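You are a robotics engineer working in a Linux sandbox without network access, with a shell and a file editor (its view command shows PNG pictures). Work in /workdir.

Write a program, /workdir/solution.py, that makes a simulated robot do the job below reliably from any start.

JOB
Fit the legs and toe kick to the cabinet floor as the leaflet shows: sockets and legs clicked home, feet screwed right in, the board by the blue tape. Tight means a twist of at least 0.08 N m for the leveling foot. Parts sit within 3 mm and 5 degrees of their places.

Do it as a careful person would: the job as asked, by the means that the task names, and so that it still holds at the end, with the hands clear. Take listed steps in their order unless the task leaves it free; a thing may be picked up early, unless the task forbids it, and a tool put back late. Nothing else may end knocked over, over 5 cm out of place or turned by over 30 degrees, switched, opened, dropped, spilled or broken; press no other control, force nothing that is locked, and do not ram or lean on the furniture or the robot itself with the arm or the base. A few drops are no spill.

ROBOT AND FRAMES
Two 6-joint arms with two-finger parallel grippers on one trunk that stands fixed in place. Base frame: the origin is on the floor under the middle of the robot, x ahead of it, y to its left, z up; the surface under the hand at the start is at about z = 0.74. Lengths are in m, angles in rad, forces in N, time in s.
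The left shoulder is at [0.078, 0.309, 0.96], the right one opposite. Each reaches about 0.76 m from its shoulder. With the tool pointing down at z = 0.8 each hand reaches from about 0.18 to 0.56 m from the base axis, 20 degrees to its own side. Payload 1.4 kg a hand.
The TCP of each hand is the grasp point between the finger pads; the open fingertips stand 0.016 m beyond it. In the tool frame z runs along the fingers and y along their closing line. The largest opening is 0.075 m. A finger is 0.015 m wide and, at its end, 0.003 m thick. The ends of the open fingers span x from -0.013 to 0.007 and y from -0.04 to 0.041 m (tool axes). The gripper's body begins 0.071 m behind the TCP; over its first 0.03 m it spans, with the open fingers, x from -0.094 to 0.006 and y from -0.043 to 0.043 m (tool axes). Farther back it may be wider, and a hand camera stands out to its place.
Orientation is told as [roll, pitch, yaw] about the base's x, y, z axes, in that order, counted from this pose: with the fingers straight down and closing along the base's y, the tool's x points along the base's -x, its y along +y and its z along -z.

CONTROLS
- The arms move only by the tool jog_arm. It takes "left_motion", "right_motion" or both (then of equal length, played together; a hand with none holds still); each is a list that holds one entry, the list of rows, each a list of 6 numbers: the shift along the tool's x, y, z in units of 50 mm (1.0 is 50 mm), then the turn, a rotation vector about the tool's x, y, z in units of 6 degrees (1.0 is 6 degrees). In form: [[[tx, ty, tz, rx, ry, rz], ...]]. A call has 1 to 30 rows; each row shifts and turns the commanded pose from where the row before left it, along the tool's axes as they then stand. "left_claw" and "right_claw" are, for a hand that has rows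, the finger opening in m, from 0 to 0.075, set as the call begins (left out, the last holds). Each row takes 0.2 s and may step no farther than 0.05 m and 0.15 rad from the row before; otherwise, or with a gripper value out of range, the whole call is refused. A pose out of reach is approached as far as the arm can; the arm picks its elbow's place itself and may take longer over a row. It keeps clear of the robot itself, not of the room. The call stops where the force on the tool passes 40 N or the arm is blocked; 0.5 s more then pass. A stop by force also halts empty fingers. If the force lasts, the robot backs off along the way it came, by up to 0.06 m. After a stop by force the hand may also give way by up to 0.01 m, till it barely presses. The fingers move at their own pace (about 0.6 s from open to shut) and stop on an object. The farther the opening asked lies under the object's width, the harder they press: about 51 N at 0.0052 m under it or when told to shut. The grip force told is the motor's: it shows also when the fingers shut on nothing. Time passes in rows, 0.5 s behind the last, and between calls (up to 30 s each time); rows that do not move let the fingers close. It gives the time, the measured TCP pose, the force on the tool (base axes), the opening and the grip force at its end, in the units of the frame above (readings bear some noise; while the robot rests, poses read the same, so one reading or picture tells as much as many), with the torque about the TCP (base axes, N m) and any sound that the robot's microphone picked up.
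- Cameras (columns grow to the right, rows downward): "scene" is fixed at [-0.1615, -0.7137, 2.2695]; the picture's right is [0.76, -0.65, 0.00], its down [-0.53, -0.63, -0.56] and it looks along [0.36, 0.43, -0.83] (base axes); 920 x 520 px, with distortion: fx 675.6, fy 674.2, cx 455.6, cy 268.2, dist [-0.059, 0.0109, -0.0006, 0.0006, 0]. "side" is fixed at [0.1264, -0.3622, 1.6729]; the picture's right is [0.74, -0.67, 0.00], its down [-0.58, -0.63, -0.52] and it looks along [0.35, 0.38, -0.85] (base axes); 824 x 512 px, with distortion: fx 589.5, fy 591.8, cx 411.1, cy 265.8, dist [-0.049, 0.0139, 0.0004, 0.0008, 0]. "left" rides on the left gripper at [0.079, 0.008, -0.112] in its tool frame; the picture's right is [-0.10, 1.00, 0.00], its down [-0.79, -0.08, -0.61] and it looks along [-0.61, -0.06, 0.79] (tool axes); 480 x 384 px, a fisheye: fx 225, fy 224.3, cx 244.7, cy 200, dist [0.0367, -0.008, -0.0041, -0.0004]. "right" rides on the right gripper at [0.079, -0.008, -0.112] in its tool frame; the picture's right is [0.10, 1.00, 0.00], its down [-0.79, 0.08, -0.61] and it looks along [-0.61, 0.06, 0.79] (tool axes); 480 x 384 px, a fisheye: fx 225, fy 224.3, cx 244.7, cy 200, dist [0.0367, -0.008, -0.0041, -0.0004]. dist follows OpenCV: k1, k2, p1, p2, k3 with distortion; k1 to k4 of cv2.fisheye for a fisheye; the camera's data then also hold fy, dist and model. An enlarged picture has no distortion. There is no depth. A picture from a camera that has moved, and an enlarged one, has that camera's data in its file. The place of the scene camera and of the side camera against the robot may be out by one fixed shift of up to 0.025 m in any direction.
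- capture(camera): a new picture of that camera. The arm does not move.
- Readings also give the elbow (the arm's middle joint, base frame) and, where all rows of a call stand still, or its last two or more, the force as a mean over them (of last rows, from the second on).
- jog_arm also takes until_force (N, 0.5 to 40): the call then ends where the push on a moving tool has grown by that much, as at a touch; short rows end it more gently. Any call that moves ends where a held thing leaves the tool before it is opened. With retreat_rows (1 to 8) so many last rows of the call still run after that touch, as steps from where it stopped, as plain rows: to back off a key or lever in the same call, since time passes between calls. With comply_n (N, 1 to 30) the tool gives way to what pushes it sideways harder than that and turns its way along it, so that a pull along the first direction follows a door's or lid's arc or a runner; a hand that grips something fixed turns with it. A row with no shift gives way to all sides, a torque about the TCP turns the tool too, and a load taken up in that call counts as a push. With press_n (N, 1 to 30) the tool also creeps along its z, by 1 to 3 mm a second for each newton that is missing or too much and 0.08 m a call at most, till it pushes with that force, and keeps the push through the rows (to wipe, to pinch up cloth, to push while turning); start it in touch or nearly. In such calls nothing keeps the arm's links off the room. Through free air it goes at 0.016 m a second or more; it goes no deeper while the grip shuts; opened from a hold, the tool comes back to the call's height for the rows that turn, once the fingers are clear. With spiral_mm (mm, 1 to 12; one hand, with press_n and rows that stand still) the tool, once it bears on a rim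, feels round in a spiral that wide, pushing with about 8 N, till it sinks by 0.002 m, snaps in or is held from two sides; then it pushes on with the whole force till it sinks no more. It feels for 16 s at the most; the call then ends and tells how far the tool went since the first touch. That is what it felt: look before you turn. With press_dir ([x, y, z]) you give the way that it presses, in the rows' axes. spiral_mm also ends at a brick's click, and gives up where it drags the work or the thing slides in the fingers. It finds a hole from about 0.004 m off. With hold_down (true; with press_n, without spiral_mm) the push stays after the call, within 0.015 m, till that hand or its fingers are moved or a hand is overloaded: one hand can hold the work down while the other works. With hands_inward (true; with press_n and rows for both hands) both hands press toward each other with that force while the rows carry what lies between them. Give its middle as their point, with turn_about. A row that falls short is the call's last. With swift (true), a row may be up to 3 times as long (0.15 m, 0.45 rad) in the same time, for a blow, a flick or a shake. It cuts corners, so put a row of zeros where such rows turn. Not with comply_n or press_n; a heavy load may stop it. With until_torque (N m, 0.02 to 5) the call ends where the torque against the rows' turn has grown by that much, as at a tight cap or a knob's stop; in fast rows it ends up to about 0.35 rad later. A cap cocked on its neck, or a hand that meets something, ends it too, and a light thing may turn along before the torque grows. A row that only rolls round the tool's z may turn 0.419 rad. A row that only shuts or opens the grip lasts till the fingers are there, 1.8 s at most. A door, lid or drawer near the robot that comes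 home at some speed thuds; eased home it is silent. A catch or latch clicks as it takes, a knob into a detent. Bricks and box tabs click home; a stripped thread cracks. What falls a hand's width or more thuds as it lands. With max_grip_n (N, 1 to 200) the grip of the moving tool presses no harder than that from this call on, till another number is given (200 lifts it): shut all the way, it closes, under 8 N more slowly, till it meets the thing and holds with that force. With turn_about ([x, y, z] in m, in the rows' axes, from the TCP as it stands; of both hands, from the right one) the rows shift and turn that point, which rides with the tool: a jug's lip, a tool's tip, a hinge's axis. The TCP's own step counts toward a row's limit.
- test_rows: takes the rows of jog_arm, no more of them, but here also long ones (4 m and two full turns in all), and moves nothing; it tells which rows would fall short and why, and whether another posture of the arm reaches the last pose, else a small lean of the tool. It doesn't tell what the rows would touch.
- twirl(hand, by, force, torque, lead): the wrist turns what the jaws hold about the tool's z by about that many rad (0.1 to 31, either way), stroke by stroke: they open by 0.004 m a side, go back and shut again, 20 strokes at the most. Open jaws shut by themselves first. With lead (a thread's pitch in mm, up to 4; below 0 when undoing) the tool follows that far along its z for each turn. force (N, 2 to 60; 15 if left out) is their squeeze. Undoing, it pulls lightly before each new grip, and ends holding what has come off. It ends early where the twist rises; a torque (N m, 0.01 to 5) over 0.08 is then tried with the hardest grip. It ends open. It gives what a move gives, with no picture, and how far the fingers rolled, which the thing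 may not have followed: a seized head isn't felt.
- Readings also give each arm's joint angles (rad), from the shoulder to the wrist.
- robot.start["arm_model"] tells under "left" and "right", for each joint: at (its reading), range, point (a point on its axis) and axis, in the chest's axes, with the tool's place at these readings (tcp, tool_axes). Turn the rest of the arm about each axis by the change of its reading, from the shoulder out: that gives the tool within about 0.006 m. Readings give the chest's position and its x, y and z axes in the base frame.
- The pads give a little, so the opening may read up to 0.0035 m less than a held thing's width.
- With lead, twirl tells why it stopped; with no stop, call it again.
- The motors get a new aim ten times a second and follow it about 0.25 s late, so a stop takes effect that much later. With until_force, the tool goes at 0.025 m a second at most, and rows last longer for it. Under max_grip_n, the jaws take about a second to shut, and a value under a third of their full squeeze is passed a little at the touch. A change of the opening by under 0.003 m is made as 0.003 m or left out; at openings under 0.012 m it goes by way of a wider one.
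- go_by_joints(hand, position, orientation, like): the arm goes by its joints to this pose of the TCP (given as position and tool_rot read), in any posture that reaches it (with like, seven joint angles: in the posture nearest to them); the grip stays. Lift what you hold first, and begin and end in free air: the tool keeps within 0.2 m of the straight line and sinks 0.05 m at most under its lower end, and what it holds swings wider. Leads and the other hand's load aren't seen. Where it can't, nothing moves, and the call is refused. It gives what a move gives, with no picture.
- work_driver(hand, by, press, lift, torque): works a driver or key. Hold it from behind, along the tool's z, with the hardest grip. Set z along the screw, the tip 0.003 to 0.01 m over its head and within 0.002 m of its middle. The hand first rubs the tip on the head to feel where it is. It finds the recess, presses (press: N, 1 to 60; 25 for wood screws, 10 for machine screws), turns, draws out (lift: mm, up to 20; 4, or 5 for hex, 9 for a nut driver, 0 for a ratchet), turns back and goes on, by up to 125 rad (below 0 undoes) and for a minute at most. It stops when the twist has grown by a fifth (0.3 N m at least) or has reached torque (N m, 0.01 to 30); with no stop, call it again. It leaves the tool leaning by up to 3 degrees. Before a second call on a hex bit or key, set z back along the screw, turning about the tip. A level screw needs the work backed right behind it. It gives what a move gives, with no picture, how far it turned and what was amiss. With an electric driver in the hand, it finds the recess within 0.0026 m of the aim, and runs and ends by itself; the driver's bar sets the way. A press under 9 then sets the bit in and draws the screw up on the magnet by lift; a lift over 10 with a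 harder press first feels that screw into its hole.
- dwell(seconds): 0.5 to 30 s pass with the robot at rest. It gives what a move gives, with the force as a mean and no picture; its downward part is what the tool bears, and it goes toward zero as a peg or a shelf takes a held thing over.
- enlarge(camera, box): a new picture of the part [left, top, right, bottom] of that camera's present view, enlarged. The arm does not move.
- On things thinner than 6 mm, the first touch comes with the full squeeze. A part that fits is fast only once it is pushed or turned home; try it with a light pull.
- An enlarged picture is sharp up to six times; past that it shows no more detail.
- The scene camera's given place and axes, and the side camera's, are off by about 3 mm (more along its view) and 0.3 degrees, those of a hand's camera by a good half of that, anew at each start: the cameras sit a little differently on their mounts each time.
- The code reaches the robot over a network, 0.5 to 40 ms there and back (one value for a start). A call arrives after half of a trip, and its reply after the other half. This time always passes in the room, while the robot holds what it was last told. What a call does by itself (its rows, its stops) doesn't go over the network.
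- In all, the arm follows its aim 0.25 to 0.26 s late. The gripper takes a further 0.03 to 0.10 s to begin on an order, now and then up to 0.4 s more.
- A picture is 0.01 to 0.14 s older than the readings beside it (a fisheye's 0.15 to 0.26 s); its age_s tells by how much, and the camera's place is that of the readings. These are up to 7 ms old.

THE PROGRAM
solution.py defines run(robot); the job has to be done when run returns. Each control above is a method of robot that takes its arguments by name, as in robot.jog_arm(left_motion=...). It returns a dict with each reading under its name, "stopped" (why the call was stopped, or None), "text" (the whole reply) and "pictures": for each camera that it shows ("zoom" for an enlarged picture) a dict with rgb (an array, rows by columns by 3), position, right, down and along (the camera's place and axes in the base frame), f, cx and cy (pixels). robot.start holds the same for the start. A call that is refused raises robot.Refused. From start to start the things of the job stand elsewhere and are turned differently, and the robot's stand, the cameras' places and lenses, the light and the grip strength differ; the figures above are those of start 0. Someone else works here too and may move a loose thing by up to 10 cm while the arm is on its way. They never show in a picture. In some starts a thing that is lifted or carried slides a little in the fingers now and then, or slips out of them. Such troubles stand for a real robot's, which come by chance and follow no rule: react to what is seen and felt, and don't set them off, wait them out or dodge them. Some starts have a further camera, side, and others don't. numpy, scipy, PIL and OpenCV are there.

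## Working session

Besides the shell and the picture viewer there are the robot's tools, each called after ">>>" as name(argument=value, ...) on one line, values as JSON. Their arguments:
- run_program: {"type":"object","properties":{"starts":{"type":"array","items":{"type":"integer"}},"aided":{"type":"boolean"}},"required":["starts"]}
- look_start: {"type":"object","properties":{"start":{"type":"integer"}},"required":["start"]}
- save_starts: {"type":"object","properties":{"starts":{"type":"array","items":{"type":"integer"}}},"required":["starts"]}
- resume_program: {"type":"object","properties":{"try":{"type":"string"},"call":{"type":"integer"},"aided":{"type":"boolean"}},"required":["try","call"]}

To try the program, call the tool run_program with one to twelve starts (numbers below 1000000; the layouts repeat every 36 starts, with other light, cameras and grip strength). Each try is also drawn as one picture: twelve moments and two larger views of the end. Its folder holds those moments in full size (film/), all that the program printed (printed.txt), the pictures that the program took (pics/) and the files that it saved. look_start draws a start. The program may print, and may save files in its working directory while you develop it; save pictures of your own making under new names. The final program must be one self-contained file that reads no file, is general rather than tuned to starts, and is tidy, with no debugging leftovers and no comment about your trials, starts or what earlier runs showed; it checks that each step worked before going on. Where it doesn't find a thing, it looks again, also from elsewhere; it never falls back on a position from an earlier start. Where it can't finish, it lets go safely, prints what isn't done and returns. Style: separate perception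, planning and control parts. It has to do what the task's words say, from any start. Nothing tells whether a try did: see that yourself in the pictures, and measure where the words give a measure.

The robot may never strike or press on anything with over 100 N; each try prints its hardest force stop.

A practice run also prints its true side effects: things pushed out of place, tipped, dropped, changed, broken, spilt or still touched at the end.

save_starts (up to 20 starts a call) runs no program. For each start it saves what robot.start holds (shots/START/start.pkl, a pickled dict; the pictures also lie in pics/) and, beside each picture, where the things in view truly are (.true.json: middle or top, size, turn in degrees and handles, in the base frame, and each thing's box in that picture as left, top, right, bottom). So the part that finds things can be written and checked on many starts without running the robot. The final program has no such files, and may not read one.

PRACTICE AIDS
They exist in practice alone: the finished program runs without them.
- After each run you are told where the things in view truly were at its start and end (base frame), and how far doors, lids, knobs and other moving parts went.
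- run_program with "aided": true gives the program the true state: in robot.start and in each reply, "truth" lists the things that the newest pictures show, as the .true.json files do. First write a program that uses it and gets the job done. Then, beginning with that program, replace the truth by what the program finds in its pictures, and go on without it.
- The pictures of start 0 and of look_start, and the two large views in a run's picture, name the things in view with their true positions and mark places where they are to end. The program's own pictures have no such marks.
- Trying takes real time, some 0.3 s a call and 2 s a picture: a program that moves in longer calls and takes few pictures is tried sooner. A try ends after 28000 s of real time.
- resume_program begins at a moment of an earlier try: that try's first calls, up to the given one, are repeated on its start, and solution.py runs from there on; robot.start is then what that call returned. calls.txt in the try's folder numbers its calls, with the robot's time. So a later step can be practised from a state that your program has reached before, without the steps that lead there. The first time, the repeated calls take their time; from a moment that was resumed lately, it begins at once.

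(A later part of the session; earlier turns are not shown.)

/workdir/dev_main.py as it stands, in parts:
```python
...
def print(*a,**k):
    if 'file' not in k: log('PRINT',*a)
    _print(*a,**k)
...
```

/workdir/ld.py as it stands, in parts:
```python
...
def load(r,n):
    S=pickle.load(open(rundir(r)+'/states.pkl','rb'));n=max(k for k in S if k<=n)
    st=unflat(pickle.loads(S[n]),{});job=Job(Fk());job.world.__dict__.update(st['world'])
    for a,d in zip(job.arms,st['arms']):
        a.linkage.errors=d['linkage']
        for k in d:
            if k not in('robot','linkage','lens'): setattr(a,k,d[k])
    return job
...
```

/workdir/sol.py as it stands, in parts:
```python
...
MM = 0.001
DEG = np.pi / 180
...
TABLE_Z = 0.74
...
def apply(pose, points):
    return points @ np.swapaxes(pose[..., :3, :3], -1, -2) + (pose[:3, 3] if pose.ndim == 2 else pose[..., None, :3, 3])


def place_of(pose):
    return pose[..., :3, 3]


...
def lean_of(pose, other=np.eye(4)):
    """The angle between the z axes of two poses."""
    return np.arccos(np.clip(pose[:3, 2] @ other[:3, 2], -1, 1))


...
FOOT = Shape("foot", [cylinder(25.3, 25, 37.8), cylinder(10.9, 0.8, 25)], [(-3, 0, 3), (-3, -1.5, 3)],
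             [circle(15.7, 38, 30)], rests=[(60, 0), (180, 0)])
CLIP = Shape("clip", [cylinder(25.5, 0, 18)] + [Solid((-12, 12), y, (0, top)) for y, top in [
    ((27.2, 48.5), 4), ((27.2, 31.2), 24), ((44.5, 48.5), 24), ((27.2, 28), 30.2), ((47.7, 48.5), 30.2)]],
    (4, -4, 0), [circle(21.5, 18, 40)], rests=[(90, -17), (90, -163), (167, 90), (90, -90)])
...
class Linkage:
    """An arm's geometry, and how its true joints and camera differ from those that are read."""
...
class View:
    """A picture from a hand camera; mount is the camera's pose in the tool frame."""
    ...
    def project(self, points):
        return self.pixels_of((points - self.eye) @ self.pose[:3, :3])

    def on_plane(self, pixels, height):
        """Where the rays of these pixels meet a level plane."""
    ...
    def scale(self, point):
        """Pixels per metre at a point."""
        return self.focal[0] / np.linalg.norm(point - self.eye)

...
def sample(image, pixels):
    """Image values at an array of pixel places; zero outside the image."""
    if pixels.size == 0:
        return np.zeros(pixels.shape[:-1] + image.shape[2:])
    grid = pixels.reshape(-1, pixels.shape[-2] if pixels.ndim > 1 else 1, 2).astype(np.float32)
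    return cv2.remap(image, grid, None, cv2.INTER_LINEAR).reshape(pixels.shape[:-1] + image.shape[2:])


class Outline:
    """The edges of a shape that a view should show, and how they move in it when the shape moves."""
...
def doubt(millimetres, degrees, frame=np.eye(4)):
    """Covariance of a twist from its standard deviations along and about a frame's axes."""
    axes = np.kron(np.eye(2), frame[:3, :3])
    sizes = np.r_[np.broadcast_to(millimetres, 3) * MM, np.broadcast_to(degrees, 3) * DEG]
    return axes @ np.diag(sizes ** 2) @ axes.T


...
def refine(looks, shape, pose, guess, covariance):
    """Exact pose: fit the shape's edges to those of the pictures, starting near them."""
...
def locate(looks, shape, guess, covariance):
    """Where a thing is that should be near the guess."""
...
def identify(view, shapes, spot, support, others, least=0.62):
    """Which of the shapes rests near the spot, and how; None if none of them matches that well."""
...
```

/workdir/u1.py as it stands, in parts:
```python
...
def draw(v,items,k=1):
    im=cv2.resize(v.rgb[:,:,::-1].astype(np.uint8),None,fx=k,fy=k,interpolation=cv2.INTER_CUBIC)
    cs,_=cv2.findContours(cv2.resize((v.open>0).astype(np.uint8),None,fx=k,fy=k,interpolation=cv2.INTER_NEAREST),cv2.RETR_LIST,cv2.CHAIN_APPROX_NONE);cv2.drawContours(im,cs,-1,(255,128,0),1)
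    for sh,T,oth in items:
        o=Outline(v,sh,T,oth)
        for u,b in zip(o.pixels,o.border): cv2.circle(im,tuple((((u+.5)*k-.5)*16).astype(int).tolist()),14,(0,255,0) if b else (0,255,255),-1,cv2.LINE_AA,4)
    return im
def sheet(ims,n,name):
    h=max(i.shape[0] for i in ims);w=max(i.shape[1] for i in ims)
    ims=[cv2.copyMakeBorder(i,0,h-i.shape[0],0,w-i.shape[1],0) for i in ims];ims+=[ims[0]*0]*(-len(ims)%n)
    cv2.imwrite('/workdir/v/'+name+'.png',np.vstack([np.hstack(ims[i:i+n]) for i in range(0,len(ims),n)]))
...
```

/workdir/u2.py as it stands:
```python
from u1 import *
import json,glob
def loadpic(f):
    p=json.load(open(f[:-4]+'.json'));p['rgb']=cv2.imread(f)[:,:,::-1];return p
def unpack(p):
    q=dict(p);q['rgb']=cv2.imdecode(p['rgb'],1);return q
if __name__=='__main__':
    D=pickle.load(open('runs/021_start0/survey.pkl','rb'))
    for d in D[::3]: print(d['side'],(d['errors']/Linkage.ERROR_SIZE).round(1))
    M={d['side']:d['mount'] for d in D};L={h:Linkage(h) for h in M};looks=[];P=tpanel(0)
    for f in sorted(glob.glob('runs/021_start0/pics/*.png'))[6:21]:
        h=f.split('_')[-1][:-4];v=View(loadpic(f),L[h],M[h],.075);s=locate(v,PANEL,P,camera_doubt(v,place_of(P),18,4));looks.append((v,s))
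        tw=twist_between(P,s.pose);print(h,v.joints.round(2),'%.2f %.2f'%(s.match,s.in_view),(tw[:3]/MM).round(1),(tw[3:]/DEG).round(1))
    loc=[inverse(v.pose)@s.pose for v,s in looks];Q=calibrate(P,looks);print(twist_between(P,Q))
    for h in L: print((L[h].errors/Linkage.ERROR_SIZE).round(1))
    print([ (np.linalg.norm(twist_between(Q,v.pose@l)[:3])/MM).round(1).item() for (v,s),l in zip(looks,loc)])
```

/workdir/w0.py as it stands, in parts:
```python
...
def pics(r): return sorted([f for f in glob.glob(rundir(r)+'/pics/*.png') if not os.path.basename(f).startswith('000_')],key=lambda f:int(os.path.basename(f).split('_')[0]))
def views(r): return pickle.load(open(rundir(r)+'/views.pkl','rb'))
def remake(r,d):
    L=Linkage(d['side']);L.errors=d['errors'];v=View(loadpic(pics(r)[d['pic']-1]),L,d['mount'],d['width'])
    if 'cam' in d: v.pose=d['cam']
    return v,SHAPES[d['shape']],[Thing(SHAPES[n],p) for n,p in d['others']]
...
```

```bash
cd /workdir; cat > q5.py <<'E'
from ld import *
import glob,sol
np.set_printoptions(precision=2,suppress=True,linewidth=200)
D=[]
for d in sorted(glob.glob('runs/06[34]_start*')):
    r=d[5:];V=views(r);n=0
    for x in V:
        if x['shape']=='clip' and abs(apply(x['pose'],CLIP.middle)[2]-.755)<.004 and lean_of(x['pose'])<.05 and n<3:
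            v,sh,ot=remake(r,x);s=refine({v:ot},CLIP,x['pose'],x['pose'],doubt(1,1))
            if s.match<.7: continue
            n+=1;o=Outline(v,CLIP,s.pose,ot)
            px,ac=o.pixels[o.border],o.normals[o.border]*2*MM*v.scale(place_of(s.pose))
            i,u=sample(v.log,px-ac),sample(v.log,px+ac);D.append((r,x['pic'],i,u,s.match))
pickle.dump(D,open('/tmp/clipcol.pkl','wb'))
for r,p,i,u,m in D[::2]:
    c=i-u;print(r[9:],p,'%.2f'%m,np.exp(np.median(i,0)).round()-10,np.exp(np.median(u,0)).round()-10,*[np.percentile(c@t,[25,50]) for t in([4,-4,0],[3,-1.5,-1.5],[2.5,0,-2.5],[0,4,-4])])
E
python q5.py
```

```text
181 122 0.90 [143.  66.  23.] [148. 108.  75.] [1.19 1.69] [1.37 2.17] [1.54 2.55] [1.31 2.38]
181 125 0.92 [102.  51.  16.] [117.  85.  61.] [1.27 1.67] [1.54 2.11] [1.71 2.46] [1.56 1.94]
183 96 0.94 [68. 31.  8.] [124.  99.  71.] [1.36 2.02] [1.68 2.28] [1.96 2.52] [1.66 1.98]
187 98 0.91 [107.  51.  13.] [113.  81.  53.] [1.29 1.39] [1.66 1.82] [1.93 2.16] [1.79 2.07]
187 116 0.92 [121.  59.  17.] [155. 118.  80.] [1.37 1.55] [1.65 1.98] [1.91 2.35] [1.72 2.18]
190 138 0.91 [78. 43. 19.] [64. 51. 37.] [0.98 1.19] [1.11 1.39] [1.26 1.56] [0.98 1.31]
191 111 0.92 [132.  66.  21.] [136. 102.  67.] [1.25 1.52] [1.54 1.9 ] [1.8  2.22] [1.65 2.07]
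191 123 0.95 [138.  69.  22.] [143. 114.  76.] [1.33 1.67] [1.68 1.9 ] [1.9  2.23] [1.59 2.  ]
195 104 0.90 [130.  66.  25.] [176. 139.  98.] [1.22 1.5 ] [1.35 1.76] [1.45 2.  ] [0.91 1.69]
197 92 0.98 [111.  55.  23.] [113.  90.  65.] [1.37 1.77] [1.67 1.98] [1.94 2.23] [1.56 2.02]
198 106 0.99 [105.  49.  15.] [143. 113.  81.] [1.37 1.77] [1.59 2.1 ] [1.78 2.42] [1.59 2.12]
198 108 0.98 [93. 47. 16.] [146. 115.  83.] [1.32 1.54] [1.54 1.89] [1.79 2.16] [1.42 1.84]
202 137 0.99 [89. 47. 18.] [129. 105.  80.] [1.34 1.49] [1.58 1.83] [1.78 2.12] [1.52 1.91]
204 125 0.97 [170.  98.  41.] [164. 134.  94.] [1.13 1.23] [1.39 1.53] [1.61 1.78] [1.39 1.66]
204 127 0.88 [141.  82.  39.] [161. 136.  97.] [1.15 1.25] [1.3  1.47] [1.44 1.66] [1.18 1.4 ]
207 109 0.90 [129.  67.  25.] [176. 139.  97.] [1.32 1.6 ] [1.59 1.93] [1.82 2.24] [1.53 2.01]
209 94 0.84 [136.  72.  31.] [96. 72. 51.] [1.1 1.3] [1.33 1.53] [1.51 1.74] [1.29 1.45]
216 124 0.92 [166.  86.  34.] [169. 130.  92.] [1.28 1.41] [1.58 1.79] [1.77 2.12] [1.56 2.02]
216 140 0.90 [184.  99.  42.] [163. 122.  86.] [1.12 1.22] [1.39 1.66] [1.61 1.98] [1.44 1.98]
218 95 0.90 [142.  63.  19.] [162. 121.  84.] [1.23 1.66] [1.41 2.16] [1.59 2.51] [1.37 2.16]
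218 97 0.92 [105.  50.  18.] [133.  98.  69.] [1.24 1.6 ] [1.49 1.93] [1.7  2.16] [1.48 1.78]
219 93 0.90 [114.  61.  27.] [153. 135. 113.] [1.26 1.86] [1.45 2.19] [1.66 2.48] [1.42 2.11]
220 174 0.95 [158.  83.  30.] [180. 145. 105.] [1.28 1.81] [1.6  2.13] [1.85 2.44] [1.67 2.22]
221 120 0.92 [121.  62.  21.] [171. 140.  98.] [1.38 1.75] [1.64 1.99] [1.74 2.25] [1.43 1.97]
222 105 0.81 [164.  91.  39.] [137. 101.  70.] [1.   1.12] [1.18 1.32] [1.34 1.55] [1.09 1.46]
222 117 0.83 [135.  68.  26.] [84. 58. 38.] [0.93 1.12] [1.26 1.45] [1.51 1.72] [1.45 1.67]
223 101 0.84 [102.  53.  19.] [103.  79.  52.] [1.2  1.36] [1.45 1.69] [1.64 1.97] [1.39 1.84]
224 105 0.96 [151.  89.  39.] [97. 78. 60.] [0.99 1.21] [1.27 1.45] [1.47 1.66] [1.29 1.51]
224 115 0.89 [126.  68.  27.] [103.  79.  59.] [1.28 1.4 ] [1.62 1.76] [1.89 2.07] [1.68 1.94]
225 98 0.90 [92. 47. 21.] [124.  92.  72.] [1.19 1.42] [1.51 1.78] [1.74 2.1 ] [1.56 1.92]
226 109 0.87 [120.  60.  23.] [147. 120.  86.] [1.34 1.59] [1.61 1.82] [1.8  2.03] [1.45 1.67]
226 123 0.90 [135.  72.  30.] [107.  81.  56.] [1.02 1.21] [1.21 1.47] [1.39 1.65] [1.16 1.42]
227 102 0.96 [98. 51. 17.] [118.  94.  67.] [1.25 1.49] [1.5  1.88] [1.68 2.21] [1.48 1.99]
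```

```bash
cd /workdir; cat > q6.py <<'E'
from ld import *
import sol
np.set_printoptions(precision=3,suppress=True,linewidth=200)
r='064_start220';job=load(r,161);W=job.world
P=pics(r);MO={s:[d['mount'] for d in views(r) if d['side']==s][0] for s in('left','right')}
true=np.array([.302,-.287,.76]);side=None;Z=[]
for k,p in enumerate(P):
    b=os.path.basename(p)
    if 'zoom' not in b: side='left' if 'left' in b else 'right';continue
    if side!='right': continue
    v=View(loadpic(p),job.arms[1].linkage,MO[side],.075)
    if np.abs(v.project(true)-v.size/2).max()<70 and v.scale(true)<4000: Z.append((k+1,v))
print([k for k,v in Z])
ims=[]
for tints in ([(4,-4,0)],[(3,-1.5,-1.5)],[(4,-4,0),(0,4,-4)],[(4,-4,0),(3.5,0,-3.5)]):
    CLIP.tints=np.array(tints,np.float32);out=[]
    for k,v in Z[:4]:
        hc=sol.has_colour;sol.has_colour=lambda *a:True
        t=sol.identify(v,[CLIP],v.on_plane(v.size/2,.762),TABLE_Z,[],.3);sol.has_colour=hc
        if t:
            s=refine({v:[]},CLIP,t.pose,t.pose,doubt(1,1));out.append('%d m%.2f %s %s'%(k,s.match,t.middle,hc(v,CLIP,t.pose,[])))
            if k==Z[0][0]: ims.append(draw(v,[(CLIP,t.pose,[])],400/v.size[1]))
    print(tints,out)
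sheet(ims,4,'a')
E
python q6.py
```

```text
[48, 49, 79, 242, 313]
[(4, -4, 0)] ['49 m0.57 [ 0.299 -0.302  0.756] False', '79 m0.55 [ 0.299 -0.301  0.754] False', '242 m0.53 [ 0.299 -0.302  0.756] False']
[(3, -1.5, -1.5)] ['48 m0.62 [ 0.299 -0.302  0.756] True', '49 m0.59 [ 0.299 -0.302  0.756] False', '79 m0.55 [ 0.299 -0.301  0.756] False', '242 m0.54 [ 0.299 -0.302  0.756] False']
[(4, -4, 0), (0, 4, -4)] ['48 m0.64 [ 0.298 -0.302  0.756] True', '49 m0.63 [ 0.298 -0.302  0.756] True', '79 m0.59 [ 0.299 -0.301  0.756] True', '242 m0.61 [ 0.299 -0.302  0.756] True']
[(4, -4, 0), (3.5, 0, -3.5)] ['48 m0.63 [ 0.298 -0.302  0.756] True', '49 m0.60 [ 0.299 -0.302  0.756] True', '79 m0.57 [ 0.299 -0.301  0.756] False', '242 m0.57 [ 0.299 -0.302  0.756] False']
```

View /workdir/v/a.png

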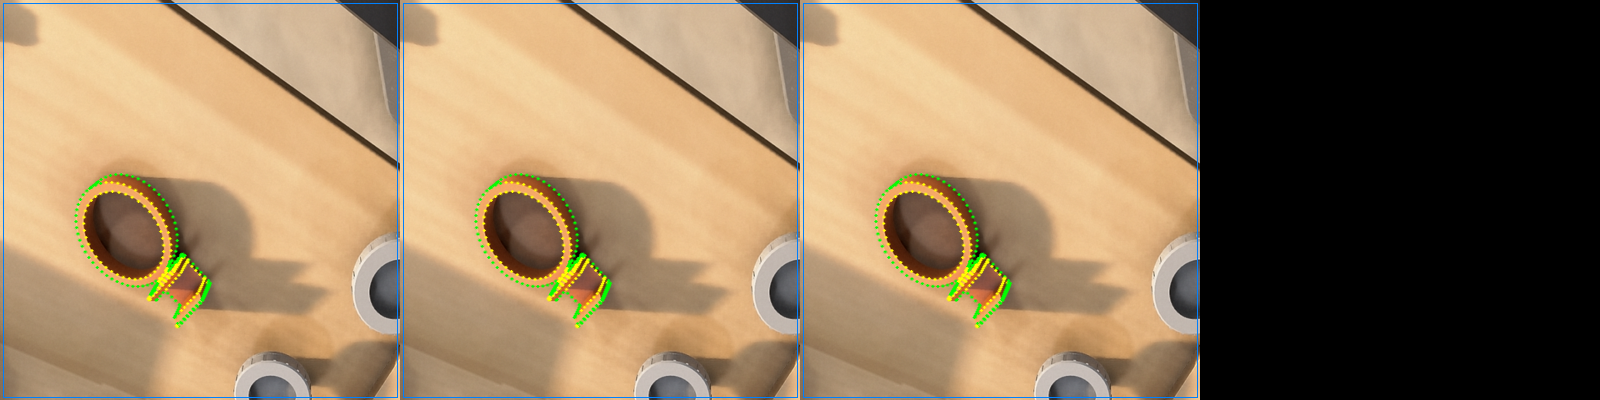

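```bash
cd /workdir; cat > q7.py <<'E'
from ld import *
import sol
np.set_printoptions(precision=1,suppress=True,linewidth=200)
r='064_start220';job=load(r,161);W=job.world
P=pics(r);MO={s:[d['mount'] for d in views(r) if d['side']==s][0] for s in('left','right')}
for a in job.arms: print(a.side,a.linkage.errors/Linkage.ERROR_SIZE)
for t in W.loose: print(t.shape.name,t.middle*1e3)
hc=sol.has_colour;sol.has_colour=lambda *a:True
for k,sh in((49,CLIP),(79,CLIP),(38,FOOT),(39,FOOT),(40,FOOT)):
    v=View(loadpic(P[k-1]),job.arms[1].linkage,MO['right'],.075)
    t=sol.identify(v,[sh],v.on_plane(v.size/2,.762),TABLE_Z,[],.3)
    s=locate({v:[]},sh,t.pose,doubt(15,1));s=refine({v:[]},sh,s.pose,s.pose,doubt(15,1))
    print(k,t.middle*1e3,apply(s.pose,sh.middle)*1e3,'%.2f'%s.match,hc(v,sh,s.pose,[]),v.eye*1e3,v.joints/DEG)
E
python q7.py; grep -n "def camera_doubt" -A8 src/b_see.py; grep -n "^def locate(" -A22 src/b_see.py
```

```text
left [ 0.  -0.2 -0.1 -0.4 -0.   0.2 -0.1 -0.1 -0.2 -0.  -0.3 -0.3 -0.1 -0.  -0.1 -0.1 -0. ]
right [ 0.4  0.6  0.1 -1.   0.5  0.1  0.2  0.1 -0.6  0.   0.  -0.8  0.9  0.7 -0.8 -1.1 -0.1]
board [570.  167.1 783.9]
socket [530.  438.6 761.7]
socket [444.6 438.6 761.7]
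socket [359.1 438.5 761.9]
socket [273.9 438.3 761.8]
leg [454.2 532.  755.3]
leg [326.8 539.3 753.5]
leg [249.  501.  755.2]
leg [650.3 458.3 780.2]
foot [ 338.4 -191.8  760. ]
foot [ 243.4 -156.5  760.2]
foot [ 448.  -254.3  758.6]
foot [ 603.7 -100.4  757.3]
clip [ 589.4 -216.6  753. ]
clip [399.2 634.1 769. ]
49 [ 298.6 -301.5  755.7] [ 298.5 -301.5  756. ] 0.58 False [ 168.1 -241.1 1083.6] [ 25.   -8.5 109.5  72.9  87.9   2.3]
79 [ 299.1 -301.2  754.4] [ 299.3 -301.3  753.7] 0.53 False [ 184.  -234.  1090.5] [ 25.   -3.  104.2  75.8  88.1   2.1]
38 [ 338.4 -191.8  760. ] [ 338.  -191.9  760.8] 0.89 True [ 168.2 -241.  1083.7] [ 25.   -8.5 109.4  72.8  87.9   2.3]
39 [ 243.5 -156.5  760.1] [ 243.3 -156.7  761. ] 0.88 True [ 168.2 -241.1 1083.7] [ 25.   -8.5 109.4  72.9  87.9   2.3]
40 [ 447.9 -254.3  758.7] [ 447.4 -254.3  759.3] 0.87 True [ 168.2 -241.1 1083.7] [ 25.   -8.5 109.4  72.9  87.9   2.3]
299:def camera_doubt(view, point, millimetres, degrees):
300-    """Covariance of a thing's seeming twist about a point, when the camera's own pose is in doubt."""
301-    return pivot_doubt(point - view.eye, millimetres, degrees)
302-
303-
304-def from_above(view, image, xs, ys, height):
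305-    """The image laid out on a level grid, and the mask of the cells that the view shows."""
306-    pixels = view.project(np.stack(np.broadcast_arrays(xs[None], ys[:, None], height), -1))
307-    return sample(image, pixels), sample(view.open, pixels)
266:def locate(looks, shape, guess, covariance):
267-    """Where a thing is that should be near the guess."""
268-    starts = [search(looks, shape, guess, covariance)[0], guess]
269-    sightings = [refine(looks, shape, starts[0], guess, covariance)]
270-    if sightings[0].detail < 0.97 if shape.flat else sightings[0].match < 0.85:
271-        starts[0] = search(looks, shape, guess, 2 * covariance, rounds=9, count=1200)[0]
272-        sightings += [refine(looks, shape, start, guess, covariance) for start in starts]
273-    return max(sightings, key=lambda sighting: (sighting.match + sighting.detail) * min(sighting.in_view, 0.5) ** 0.3)
274-
275-
276-def locate_board(looks, guess, covariance):
277-    """Like locate; but since some of the board's long edges fit in many places, a middling fit is tried anew from round about."""
278-    best, random = locate(looks, BOARD, guess, covariance), np.random.default_rng(0)
279-    for twist in random.multivariate_normal(np.zeros(6), 2 * covariance, 6):
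280-        if best.match < 0.85:
281-            start = search(looks, BOARD, moved(guess, twist, apply(guess, BOARD.middle)), covariance, rounds=9)[0]
282-            other = refine(looks, BOARD, start, guess, covariance)
283-            best = other if other.match > best.match + 0.05 else best
284-    return best
285-
286-
287-def carried(lever):
288-    """The matrix that takes a twist about one point to the same twist about a point that lies the lever away."""
```

```bash
cd /workdir; python - <<'E'
from w0 import *
P=pics('064_start220');im=cv2.imread(P[48]);c=im[150:380,140:370];cv2.imwrite('v/a.png',cv2.resize(c,None,fx=3,fy=3,interpolation=cv2.INTER_CUBIC))
for y in (215,235):print(im[y,156:184:2,::-1].tolist())
E
```

```text
[[253, 203, 148], [255, 204, 149], [254, 202, 148], [251, 202, 147], [255, 232, 171], [248, 187, 118], [255, 190, 118], [255, 190, 119], [254, 188, 116], [255, 194, 129], [130, 60, 18], [123, 57, 27], [115, 54, 26], [105, 49, 23]]
[[255, 215, 161], [255, 213, 159], [255, 212, 158], [255, 214, 156], [244, 187, 119], [254, 188, 118], [255, 189, 119], [255, 190, 122], [171, 98, 50], [115, 50, 20], [101, 43, 17], [94, 40, 16], [91, 40, 16], [84, 37, 14]]
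```

View /workdir/v/a.png

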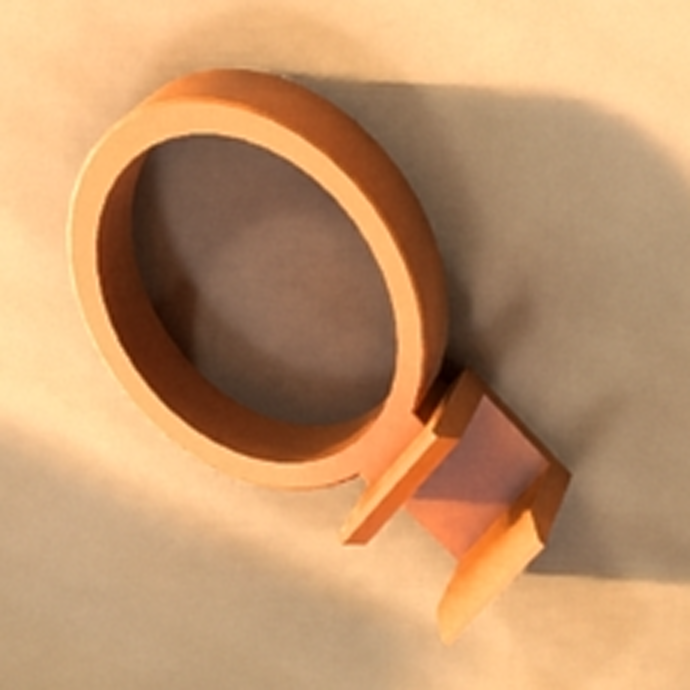

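```bash
cd /workdir; grep -n -e PRINT -e "take " -e "set_down" -e " ! " -e rake -e put_aside -e "insert " runs/064_start223/log.txt | sed -E 's/^[0-9]+: *//; s/ +/ /g' | grep -v "force on the" | awk '$1>470 && $1<1000' | cut -c1-150 | head -60
```

```text
476 813.2 insert left right plain 1.2000
490 838.2 ! | snap [[-2.7, 0.0, 17.2]]
496 844.8 take left leg@[58.1 616.4 756.0]/91 c6.7 lean31 al60 final
506 871.8 insert left left tape-side 0.5000
527 899.6 ! | snap [[0.1, -2.9, 23.0]]
533 906.4 take left leg@[217.9 746.4 759.4]/89 c13.6 lean1 al90 stage[280.4 426.7 773.9]
541 940.8 set_down left
542 943.3 ! 6 (left hand): the held thing left the tool; the commanded p | thud [[-1.0, 0.5, -0.1]]
542 943.3 PRINT Setback: the left arm did not get through (stopped in row 6 (left hand): the held thing left the tool; the commanded pose is now the m
572 980.5 PRINT Setback: a leg is not where it was.
652 1105.5 PRINT Setback: a leg is not where it was.
757 1286.8 PRINT Setback: no leg is at hand.
833 1404.7 PRINT Setback: a leg is not where it was.
948 1637.5 PRINT Setback: no leg is at hand.
```

View /workdir/runs/064_start223/film.png

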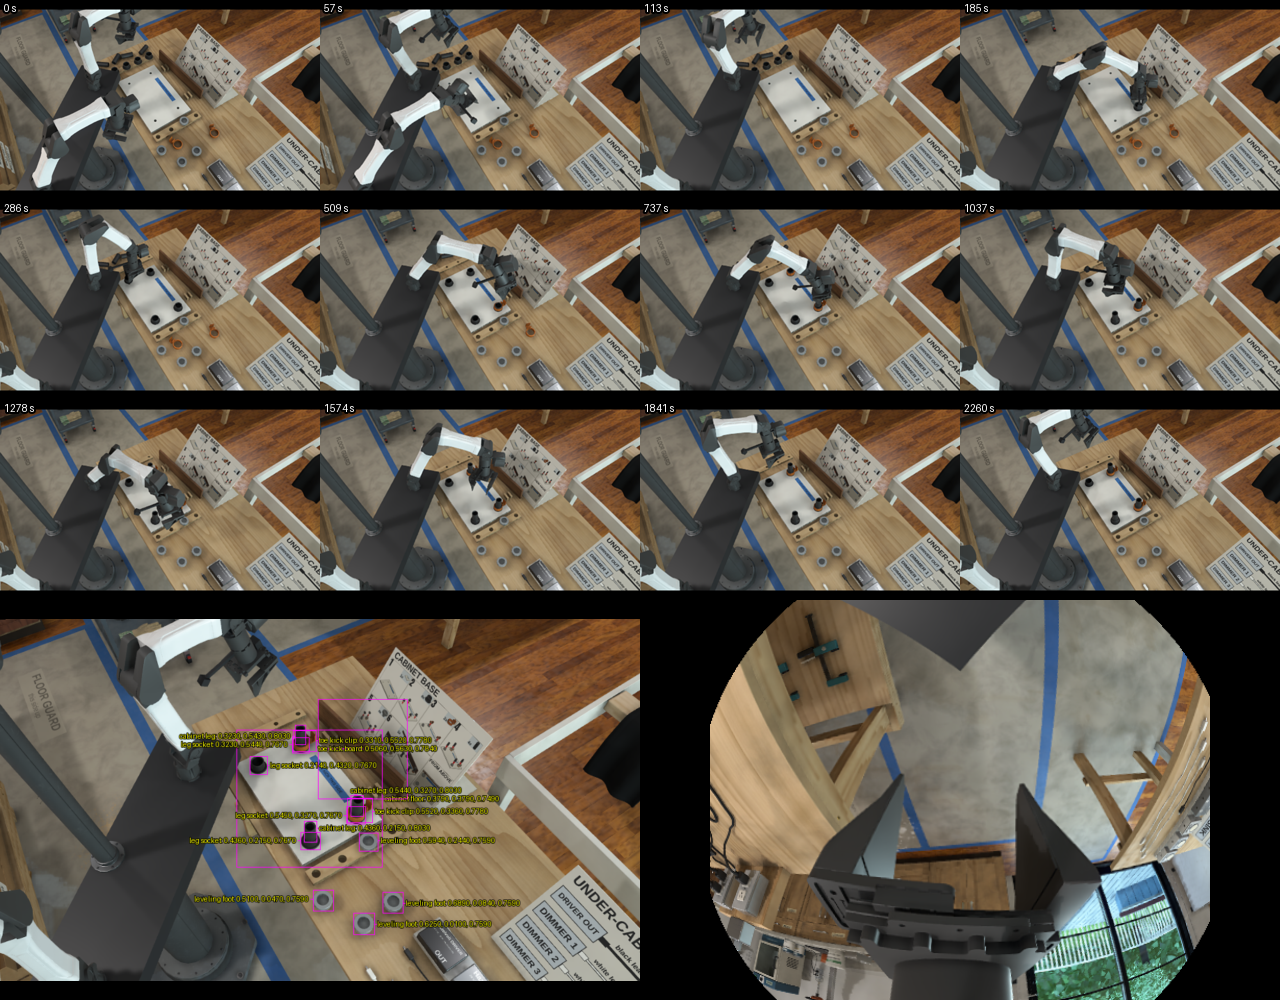

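```bash
cd /workdir; cat src/d_act.py
```

```text
# ======================================================================================
# Control
# ======================================================================================

FULL_GRIP = 200  # N


def jog(ways, **options):
    """Send the motors' aim of one arm, or of both at once, through poses. Returns why it stopped early, if it did."""
    for arm, poses in ways.items():
        steps = inverse(np.array([arm.aim, *poses[:-1]])) @ np.array(poses)
        rows = np.c_[place_of(steps) / (50 * MM), rotation_vector(steps) / (6 * DEG)]
        options[f"{arm.side}_motion"] = [rows.round(6).tolist()]
    reply = next(iter(ways)).call("jog_arm", **options)
    for arm, poses in ways.items():
        arm.note(reply)
        arm.aim = arm.read_pose if reply["stopped"] else poses[-1]
    return reply["stopped"]


class Arm:
    """Moves one arm and reads its senses. aim is the pose that its motors were last told."""

    def __init__(self, robot, side):
        self.robot, self.side, self.linkage = robot, side, Linkage(side)
        self.load, self.clicks, self.pops, self.stalls = None, 0, 0, 0
        self.note(robot.start)
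        self.aim, self.lag, self.bend = self.read_pose, np.zeros(6), np.zeros(6)
        picture = robot.capture(camera=side)["pictures"][side]
        self.mount = inverse(self.read_pose) @ picture_pose(picture)
        self.lens = View(picture, self.linkage, self.mount, self.width)

    def call(self, control, **arguments):
        try:
            return getattr(self.robot, control)(**arguments)
        except self.robot.Refused as refusal:
            raise Setback(f"the robot refused a call ({refusal})") from refusal

    def note(self, reply):
        def reading(name):
            return reply.get(f"{self.side}_{name}")

        self.read_pose = shift(*reading("position"))
        self.read_pose[:3, :3] = Rotation.from_euler("xyz", reading("tool_rot")).as_matrix() @ FINGERS_DOWN[:3, :3]
        self.force, self.torque = np.array(reading("mean force") or reading("force")), np.array(reading("wrist_torque"))
        self.width, self.joints = reading("width"), self.linkage.backward(self.read_pose)
        self.held_back = any(key.startswith(f"{self.side} hand out of reach") for key in reply)
        snaps, pops = (str(reply.get("heard")).count(sound) for sound in ("snap", "pop"))
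        self.clicks, self.pops = self.clicks + snaps - pops, self.pops + pops

    @property
    def pose(self):
        return self.linkage.true_pose(self.joints - self.bend)

    def play(self, poses, claw=None, rest=2, **options):
        """Send the motors' aim through these poses, a row each. Returns why it stopped early, if it did."""
        corners = [self.aim, *map(self.linkage.within_reach, poses)]
        poses = [pose for start, end in zip(corners, corners[1:]) for pose in between(start, end, 45 * MM, 0.145)] or [self.aim]
        poses += poses[-1:] * rest
        if claw is not None:
            options[f"{self.side}_claw"] = float(np.clip(claw, 0, WIDEST))
            if claw < self.width - 3 * MM:
                options.setdefault("max_grip_n", FULL_GRIP)  # else the last limit holds, and a low one slows the fingers
        for first in range(0, len(poses), 30):
            if stopped := jog({self: poses[first:first + 30]}, **options):
                return stopped
        return None

    def glide(self, aim, step=12 * MM, **options):
        """Take the motors' aim straight to a new one."""
        return self.play(between(self.aim, aim, step, 5 * step), **options)

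    def reading_at(self, pose):
        return self.linkage.forward(self.linkage.read_joints(pose))

    def steer(self, pose, step=12 * MM, dip=0.0, **options):
        """Move by as much as the tool is off the pose, whatever lies between the motors' aim and their reading.

        With a dip the tool comes down from at least that far above, so that the joints' friction has the same sense each time.
        """
        aim = moved(self.aim, twist_between(self.read_pose, self.reading_at(pose)))
        if not dip:
            return self.glide(aim, step, **options)
        above = shift(0, 0, max(dip, self.aim[2, 3] - aim[2, 3] - 3 * MM)) @ aim
        return self.play(between(self.aim, above, step, 5 * step) + between(above, aim, step, 5 * step), **options)

    def tare(self):
        """Take note of the motors' lag while the tool touches nothing. A great one means that the robot has given up the aim."""
        if np.linalg.norm(place_of(self.aim) - place_of(self.read_pose)) > 10 * MM:
            self.aim = self.read_pose
        self.lag = twist_between(self.read_pose, self.aim)

    def aim_for(self, pose, push, point, lag):
        """The aim with which the hand is at a pose while it pushes with a point of its tool frame.

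        It leads by as much as the joints give; the push is cut down where the wrist has no room for that.
        """
        linkage = self.linkage
        joints = linkage.read_joints(pose)
        torques = linkage.torques(joints, push, point)
        torques *= np.clip((linkage.room(joints, torques) / (linkage.MOTOR_GIVE * np.abs(torques) + 1e-9))[3:].min(), 0, 1)
        self.bend = linkage.LINK_GIVE * torques
        return moved(linkage.forward(joints + linkage.MOTOR_GIVE * torques + self.bend), lag)

    def bear(self, poses, pushes, point, lags, **options):
        """Lead the hand through poses while it pushes with a point of its tool frame."""
        aims = [self.aim_for(pose, push, point, lag) for pose, push, lag in zip(poses, pushes, lags)]
        return self.play(between(self.aim, aims[0], (3 + np.linalg.norm(pushes[0]) / 5) * MM, 4 * DEG) + aims[1:], **options)

    def relax(self):
        """Take the push off whatever the hand bears on."""
        for _ in range(2):
            aim, self.bend = moved(self.linkage.forward(self.joints - self.bend), self.lag), np.zeros(6)
            self.glide(aim, step=8 * MM, rest=0)

    def grip(self, force=FULL_GRIP):
        self.play([], claw=0.0, rest=4, max_grip_n=force)

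    def holds(self, width):
        return -4.5 * MM < self.width - width < 3 * MM

    def body(self):
        """The arm as things that may stand in the other camera's way."""
        links = link_balls(self.linkage, self.joints)[0]
        return [Thing(HAND, self.pose)] + [Thing(LINK, shift(*centre)) for centre in links]

    def travel(self, way, gaps, claw=None):
        """Follow a row of joint angles, slowly where the gaps are small. Returns whether the tool got to its end."""
        self.tare()
        poses = self.linkage.forward(way)
        twists = twist_between(poses[:-1], poses[1:])
        lengths = np.maximum(np.linalg.norm(twists[:, :3], axis=1), 0.25 * np.linalg.norm(twists[:, 3:], axis=1))
        rows = np.r_[0, np.cumsum(lengths / np.clip(0.8 * np.minimum(gaps[:-1], gaps[1:]), 8 * MM, 30 * MM))]
        marks = np.linspace(0, rows[-1], 2 + int(rows[-1]))[1:]
        poses = self.linkage.forward(np.stack([np.interp(marks, rows, angles) for angles in way.T], -1))
        roomy = np.minimum(np.interp(marks, rows, gaps), 35 * MM).argmax()  # before that, moving fingers might meet something
        first = roomy if claw is not None and (claw < self.width - 3 * MM or claw > self.width + 3 * MM and gaps[0] < 5 * MM) else 0
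        stopped = first and self.play(poses[:first], rest=0) or self.play(poses[first:], claw)
        self.stalls = 0 if np.linalg.norm(place_of(poses[-1]) - place_of(self.read_pose)) < 15 * MM else self.stalls + 1
        if stopped:
            raise Setback(f"the {self.side} arm did not get through ({stopped})")
        return not self.stalls

    def unwind(self, joints):
        """Go by the joints to a posture, for an arm that no longer follows its rows."""
        pose, self.stalls = self.linkage.forward(joints), 0
        angles = Rotation.from_matrix((pose @ inverse(FINGERS_DOWN))[:3, :3]).as_euler("xyz")
        self.note(self.call("go_by_joints", hand=self.side, position=place_of(pose).tolist(), orientation=angles.tolist(),
                            like=np.insert(joints, 2, 0).tolist()))
        self.aim = self.read_pose

    def view(self, point=None, radius=0.0):
        """The whole picture of the hand's camera, or an enlarged one round a point."""
        if point is None:
            return View(self.call("capture", camera=self.side)["pictures"][self.side], self.linkage, self.mount, self.width)
        local = apply(inverse(self.linkage.camera_pose(self.joints, self.mount)), point)
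        half = np.clip(radius * self.lens.focal[0] / np.linalg.norm(local), 30, 150)
        middle = np.clip(self.lens.pixels_of(local), half, self.lens.size - half)
        box = [int(round(side)) for side in (*(middle - half), *(middle + half))]
        return View(self.call("enlarge", camera=self.side, box=box)["pictures"]["zoom"], self.linkage, self.mount, self.width)


class Plunge:
    """A hand's straight way down from where it is. It pushes with a point that is given in its tool frame."""

    def __init__(self, arm, point, down=-UP):
        arm.tare()
        self.arm, self.point, self.down, self.start, self.deepest = arm, point, down, arm.pose, 0.0

    @property
    def depth(self):
        return (apply(self.arm.pose, self.point) - apply(self.start, self.point)) @ self.down

    def go(self, depth, force=0.0, asides=np.zeros((1, 3)), **options):
        """Go to a depth and push on from there; shifts to the side come with the push that it takes to slide."""
        poses = shift(*(depth * self.down + asides).T) @ self.start
        stopped = self.arm.bear(poses, force * (self.down + asides / (6 * MM)), self.point, [self.arm.lag] * len(poses), **options)
        self.deepest = max(self.deepest, self.depth)
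        return stopped or self.arm.held_back

    def press(self, force, done=lambda: False):
        """Raise the push step by step, to that force or until it is done."""
        for push in np.minimum(np.arange(5, force + 10, 5), force):
            if done() or self.go(self.deepest, push):
                return

    def wiggle(self, force, radius):
        """Circle under a push, so that a part that bears on a rim or is wedged finds its way in."""
        share = np.linspace(0, 1, 22)[:, None]
        asides = radius * np.sin(np.pi * share) ** 0.7 * np.c_[np.cos(5 * np.pi * share), np.sin(5 * np.pi * share), 0 * share]
        self.go(self.deepest, force, asides)
        self.go(self.deepest, force)


class Nudge:
    """A hand's small and exact moves with a load, which allow for the sag and the friction of each joint."""

    TRIALS = np.array([0.5, 0.6, 0.8, 1.6, 1.6, 1.6]) * DEG * np.array(list(itertools.product((-1, 1), repeat=6)))

    def __init__(self, arm):
        """Learn both from a move of all joints to and fro in free air, in the senses that swing the load least."""
        linkage, corners = arm.linkage, apply(arm.load.seat, arm.load.thing.shape.corners)
        middle, lags = linkage.backward(arm.aim), []
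        swings = apply(linkage.forward(middle + self.TRIALS), corners) - apply(arm.aim, corners)
        trial = self.TRIALS[np.linalg.norm(swings, axis=2).max(1).argmin()]
        for sense in (1, -1, 0):
            arm.glide(linkage.forward(middle + sense * trial), step=3 * MM, rest=3)
            lags.append(linkage.backward(arm.aim) - arm.joints)
        self.arm, self.sag, self.friction = arm, (lags[0] + lags[1]) / 2, np.abs(lags[0] - lags[1]) / 2

    def to(self, goal, push=np.zeros(3)):
        """Bring the load to a pose, where it is to push so with its origin."""
        arm, linkage = self.arm, self.arm.linkage
        joints = linkage.read_joints(goal @ inverse(arm.load.seat))
        torques = linkage.torques(joints, push, place_of(arm.load.seat))
        arm.bend = linkage.LINK_GIVE * torques
        senses = np.clip((joints + arm.bend - arm.joints) / (0.03 * DEG), -1, 1)
        arm.glide(linkage.forward(joints + self.sag + self.friction * senses + linkage.MOTOR_GIVE * torques + arm.bend), step=3 * MM)


class Clamp:
    """Hands that move together while the fingertips of each press on something in a direction of their own."""

    def __init__(self, inwards):
        for arm in inwards:
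            arm.tare()
        self.inwards, self.starts, self.state = inwards, {arm: arm.pose for arm in inwards}, np.zeros(5)

    @property
    def offset(self):
        return self.state[:3]

    @property
    def closure(self):
        """By how much the hands have come nearer to each other."""
        return sum((apply(arm.pose, FINGERTIP) - apply(self.starts[arm], FINGERTIP)) @ inward for arm, inward in self.inwards.items())

    def go(self, offset, squeeze, lift=0.0, **options):
        """Shift both hands by an offset from their start, and press with these forces."""
        state = np.r_[offset, squeeze, lift]
        count = int(np.clip(np.abs((state - self.state) / [5 * MM, 5 * MM, 2 * MM, 2, 1]).max(), 4, 28))
        states, self.state = [*np.linspace(self.state, state, count + 1)[1:], state, state], state

        def aim(arm, inward, state):
            pose = shift(*state[:3]) @ self.starts[arm]
            return arm.linkage.within_reach(arm.aim_for(pose, state[3] * inward + state[4] * UP, FINGERTIP, arm.lag))

        if jog({arm: [aim(arm, inward, state) for state in states] for arm, inward in self.inwards.items()}, **options):
            raise Setback("the hands were stopped while they pressed on something")


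class Crank:
    """A hand's clockwise swing round the axis of a foot's home, which is true to its camera's view at a few angles."""

    def __init__(self, arm, home, grasp, sweep, height):
        arm.tare()
        self.arm, self.home, self.grasp, self.sweep = arm, home, grasp, sweep
        self.point = apply(inverse(grasp), FOOT_GRIP * UP)
        self.angle, self.height, self.push, self.twists = 0.0, height, 0.0, [0.05]
        self.marks = np.linspace(0, sweep, 2 + int(sweep / (45 * DEG)))
        self.lags = np.tile(arm.lag, (len(self.marks), 1))

    def tool(self, home, angle, height):
        return home @ shift(0, 0, height) @ turn("z", -angle) @ self.grasp

    def swing(self, angle, height=None, **options):
        """Swing to an angle, and to the grasp on a foot that stands that high over its home."""
        count, height = 2 + int(abs(angle - self.angle) / (8 * DEG)), self.height if height is None else height
        angles, heights = np.linspace((self.angle, self.height), (angle, height), count).T
        lags = np.stack([np.interp(angles, self.marks, column) for column in self.lags.T], -1)
        self.angle, self.height = angle, height
        if self.arm.bear(self.tool(self.home, angles, heights), [-self.push * UP] * count, self.point, lags, **options):
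            raise Setback("the hand was stopped while it turned a foot")

    def miss(self, home):
        """The twist by which the hand is off its place round a home that its camera shows there."""
        return twist_between(self.arm.read_pose, self.arm.reading_at(self.tool(home, self.angle, self.height)))

    def rehearse(self, see_home):
        """Swing with open fingers, and learn at each mark how the aim must differ from the plan."""
        for gain, index in itertools.product((1.0, 0.5), np.roll(range(len(self.marks)), -1)):
            self.swing(self.marks[index])
            self.lags[slice(index, None) if index and gain == 1 else index] += gain * self.miss(see_home())

    def stroke(self, steps, push):
        """Grip the foot, turn it by each of the steps under a push, let go and swing back. Notes the twist after each step."""
        first = self.angle
        self.arm.grip(12 + 1.5 * push)
        if not self.arm.holds(FOOT_WIDTH):
            raise Setback("the fingers missed the foot")
        self.push = push
        for step in steps:
            self.swing(self.angle + step, max(self.height - step * THREAD_PITCH / (2 * np.pi), 0), rest=0)
            self.twists.append(self.arm.torque[2])
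        self.push = 0.0
        self.swing(self.angle - Linkage.MOTOR_GIVE[5] * max(self.twists[-1] - 0.08, 0), rest=0)
        self.swing(self.angle, claw=opening_for(FOOT_WIDTH), rest=2)
        self.swing(first)

    @property
    def added_twist(self):
        """By how much the twist has lately stood over that of the free run."""
        return np.mean(self.twists[-2:]) - np.percentile(self.twists, 30)
```

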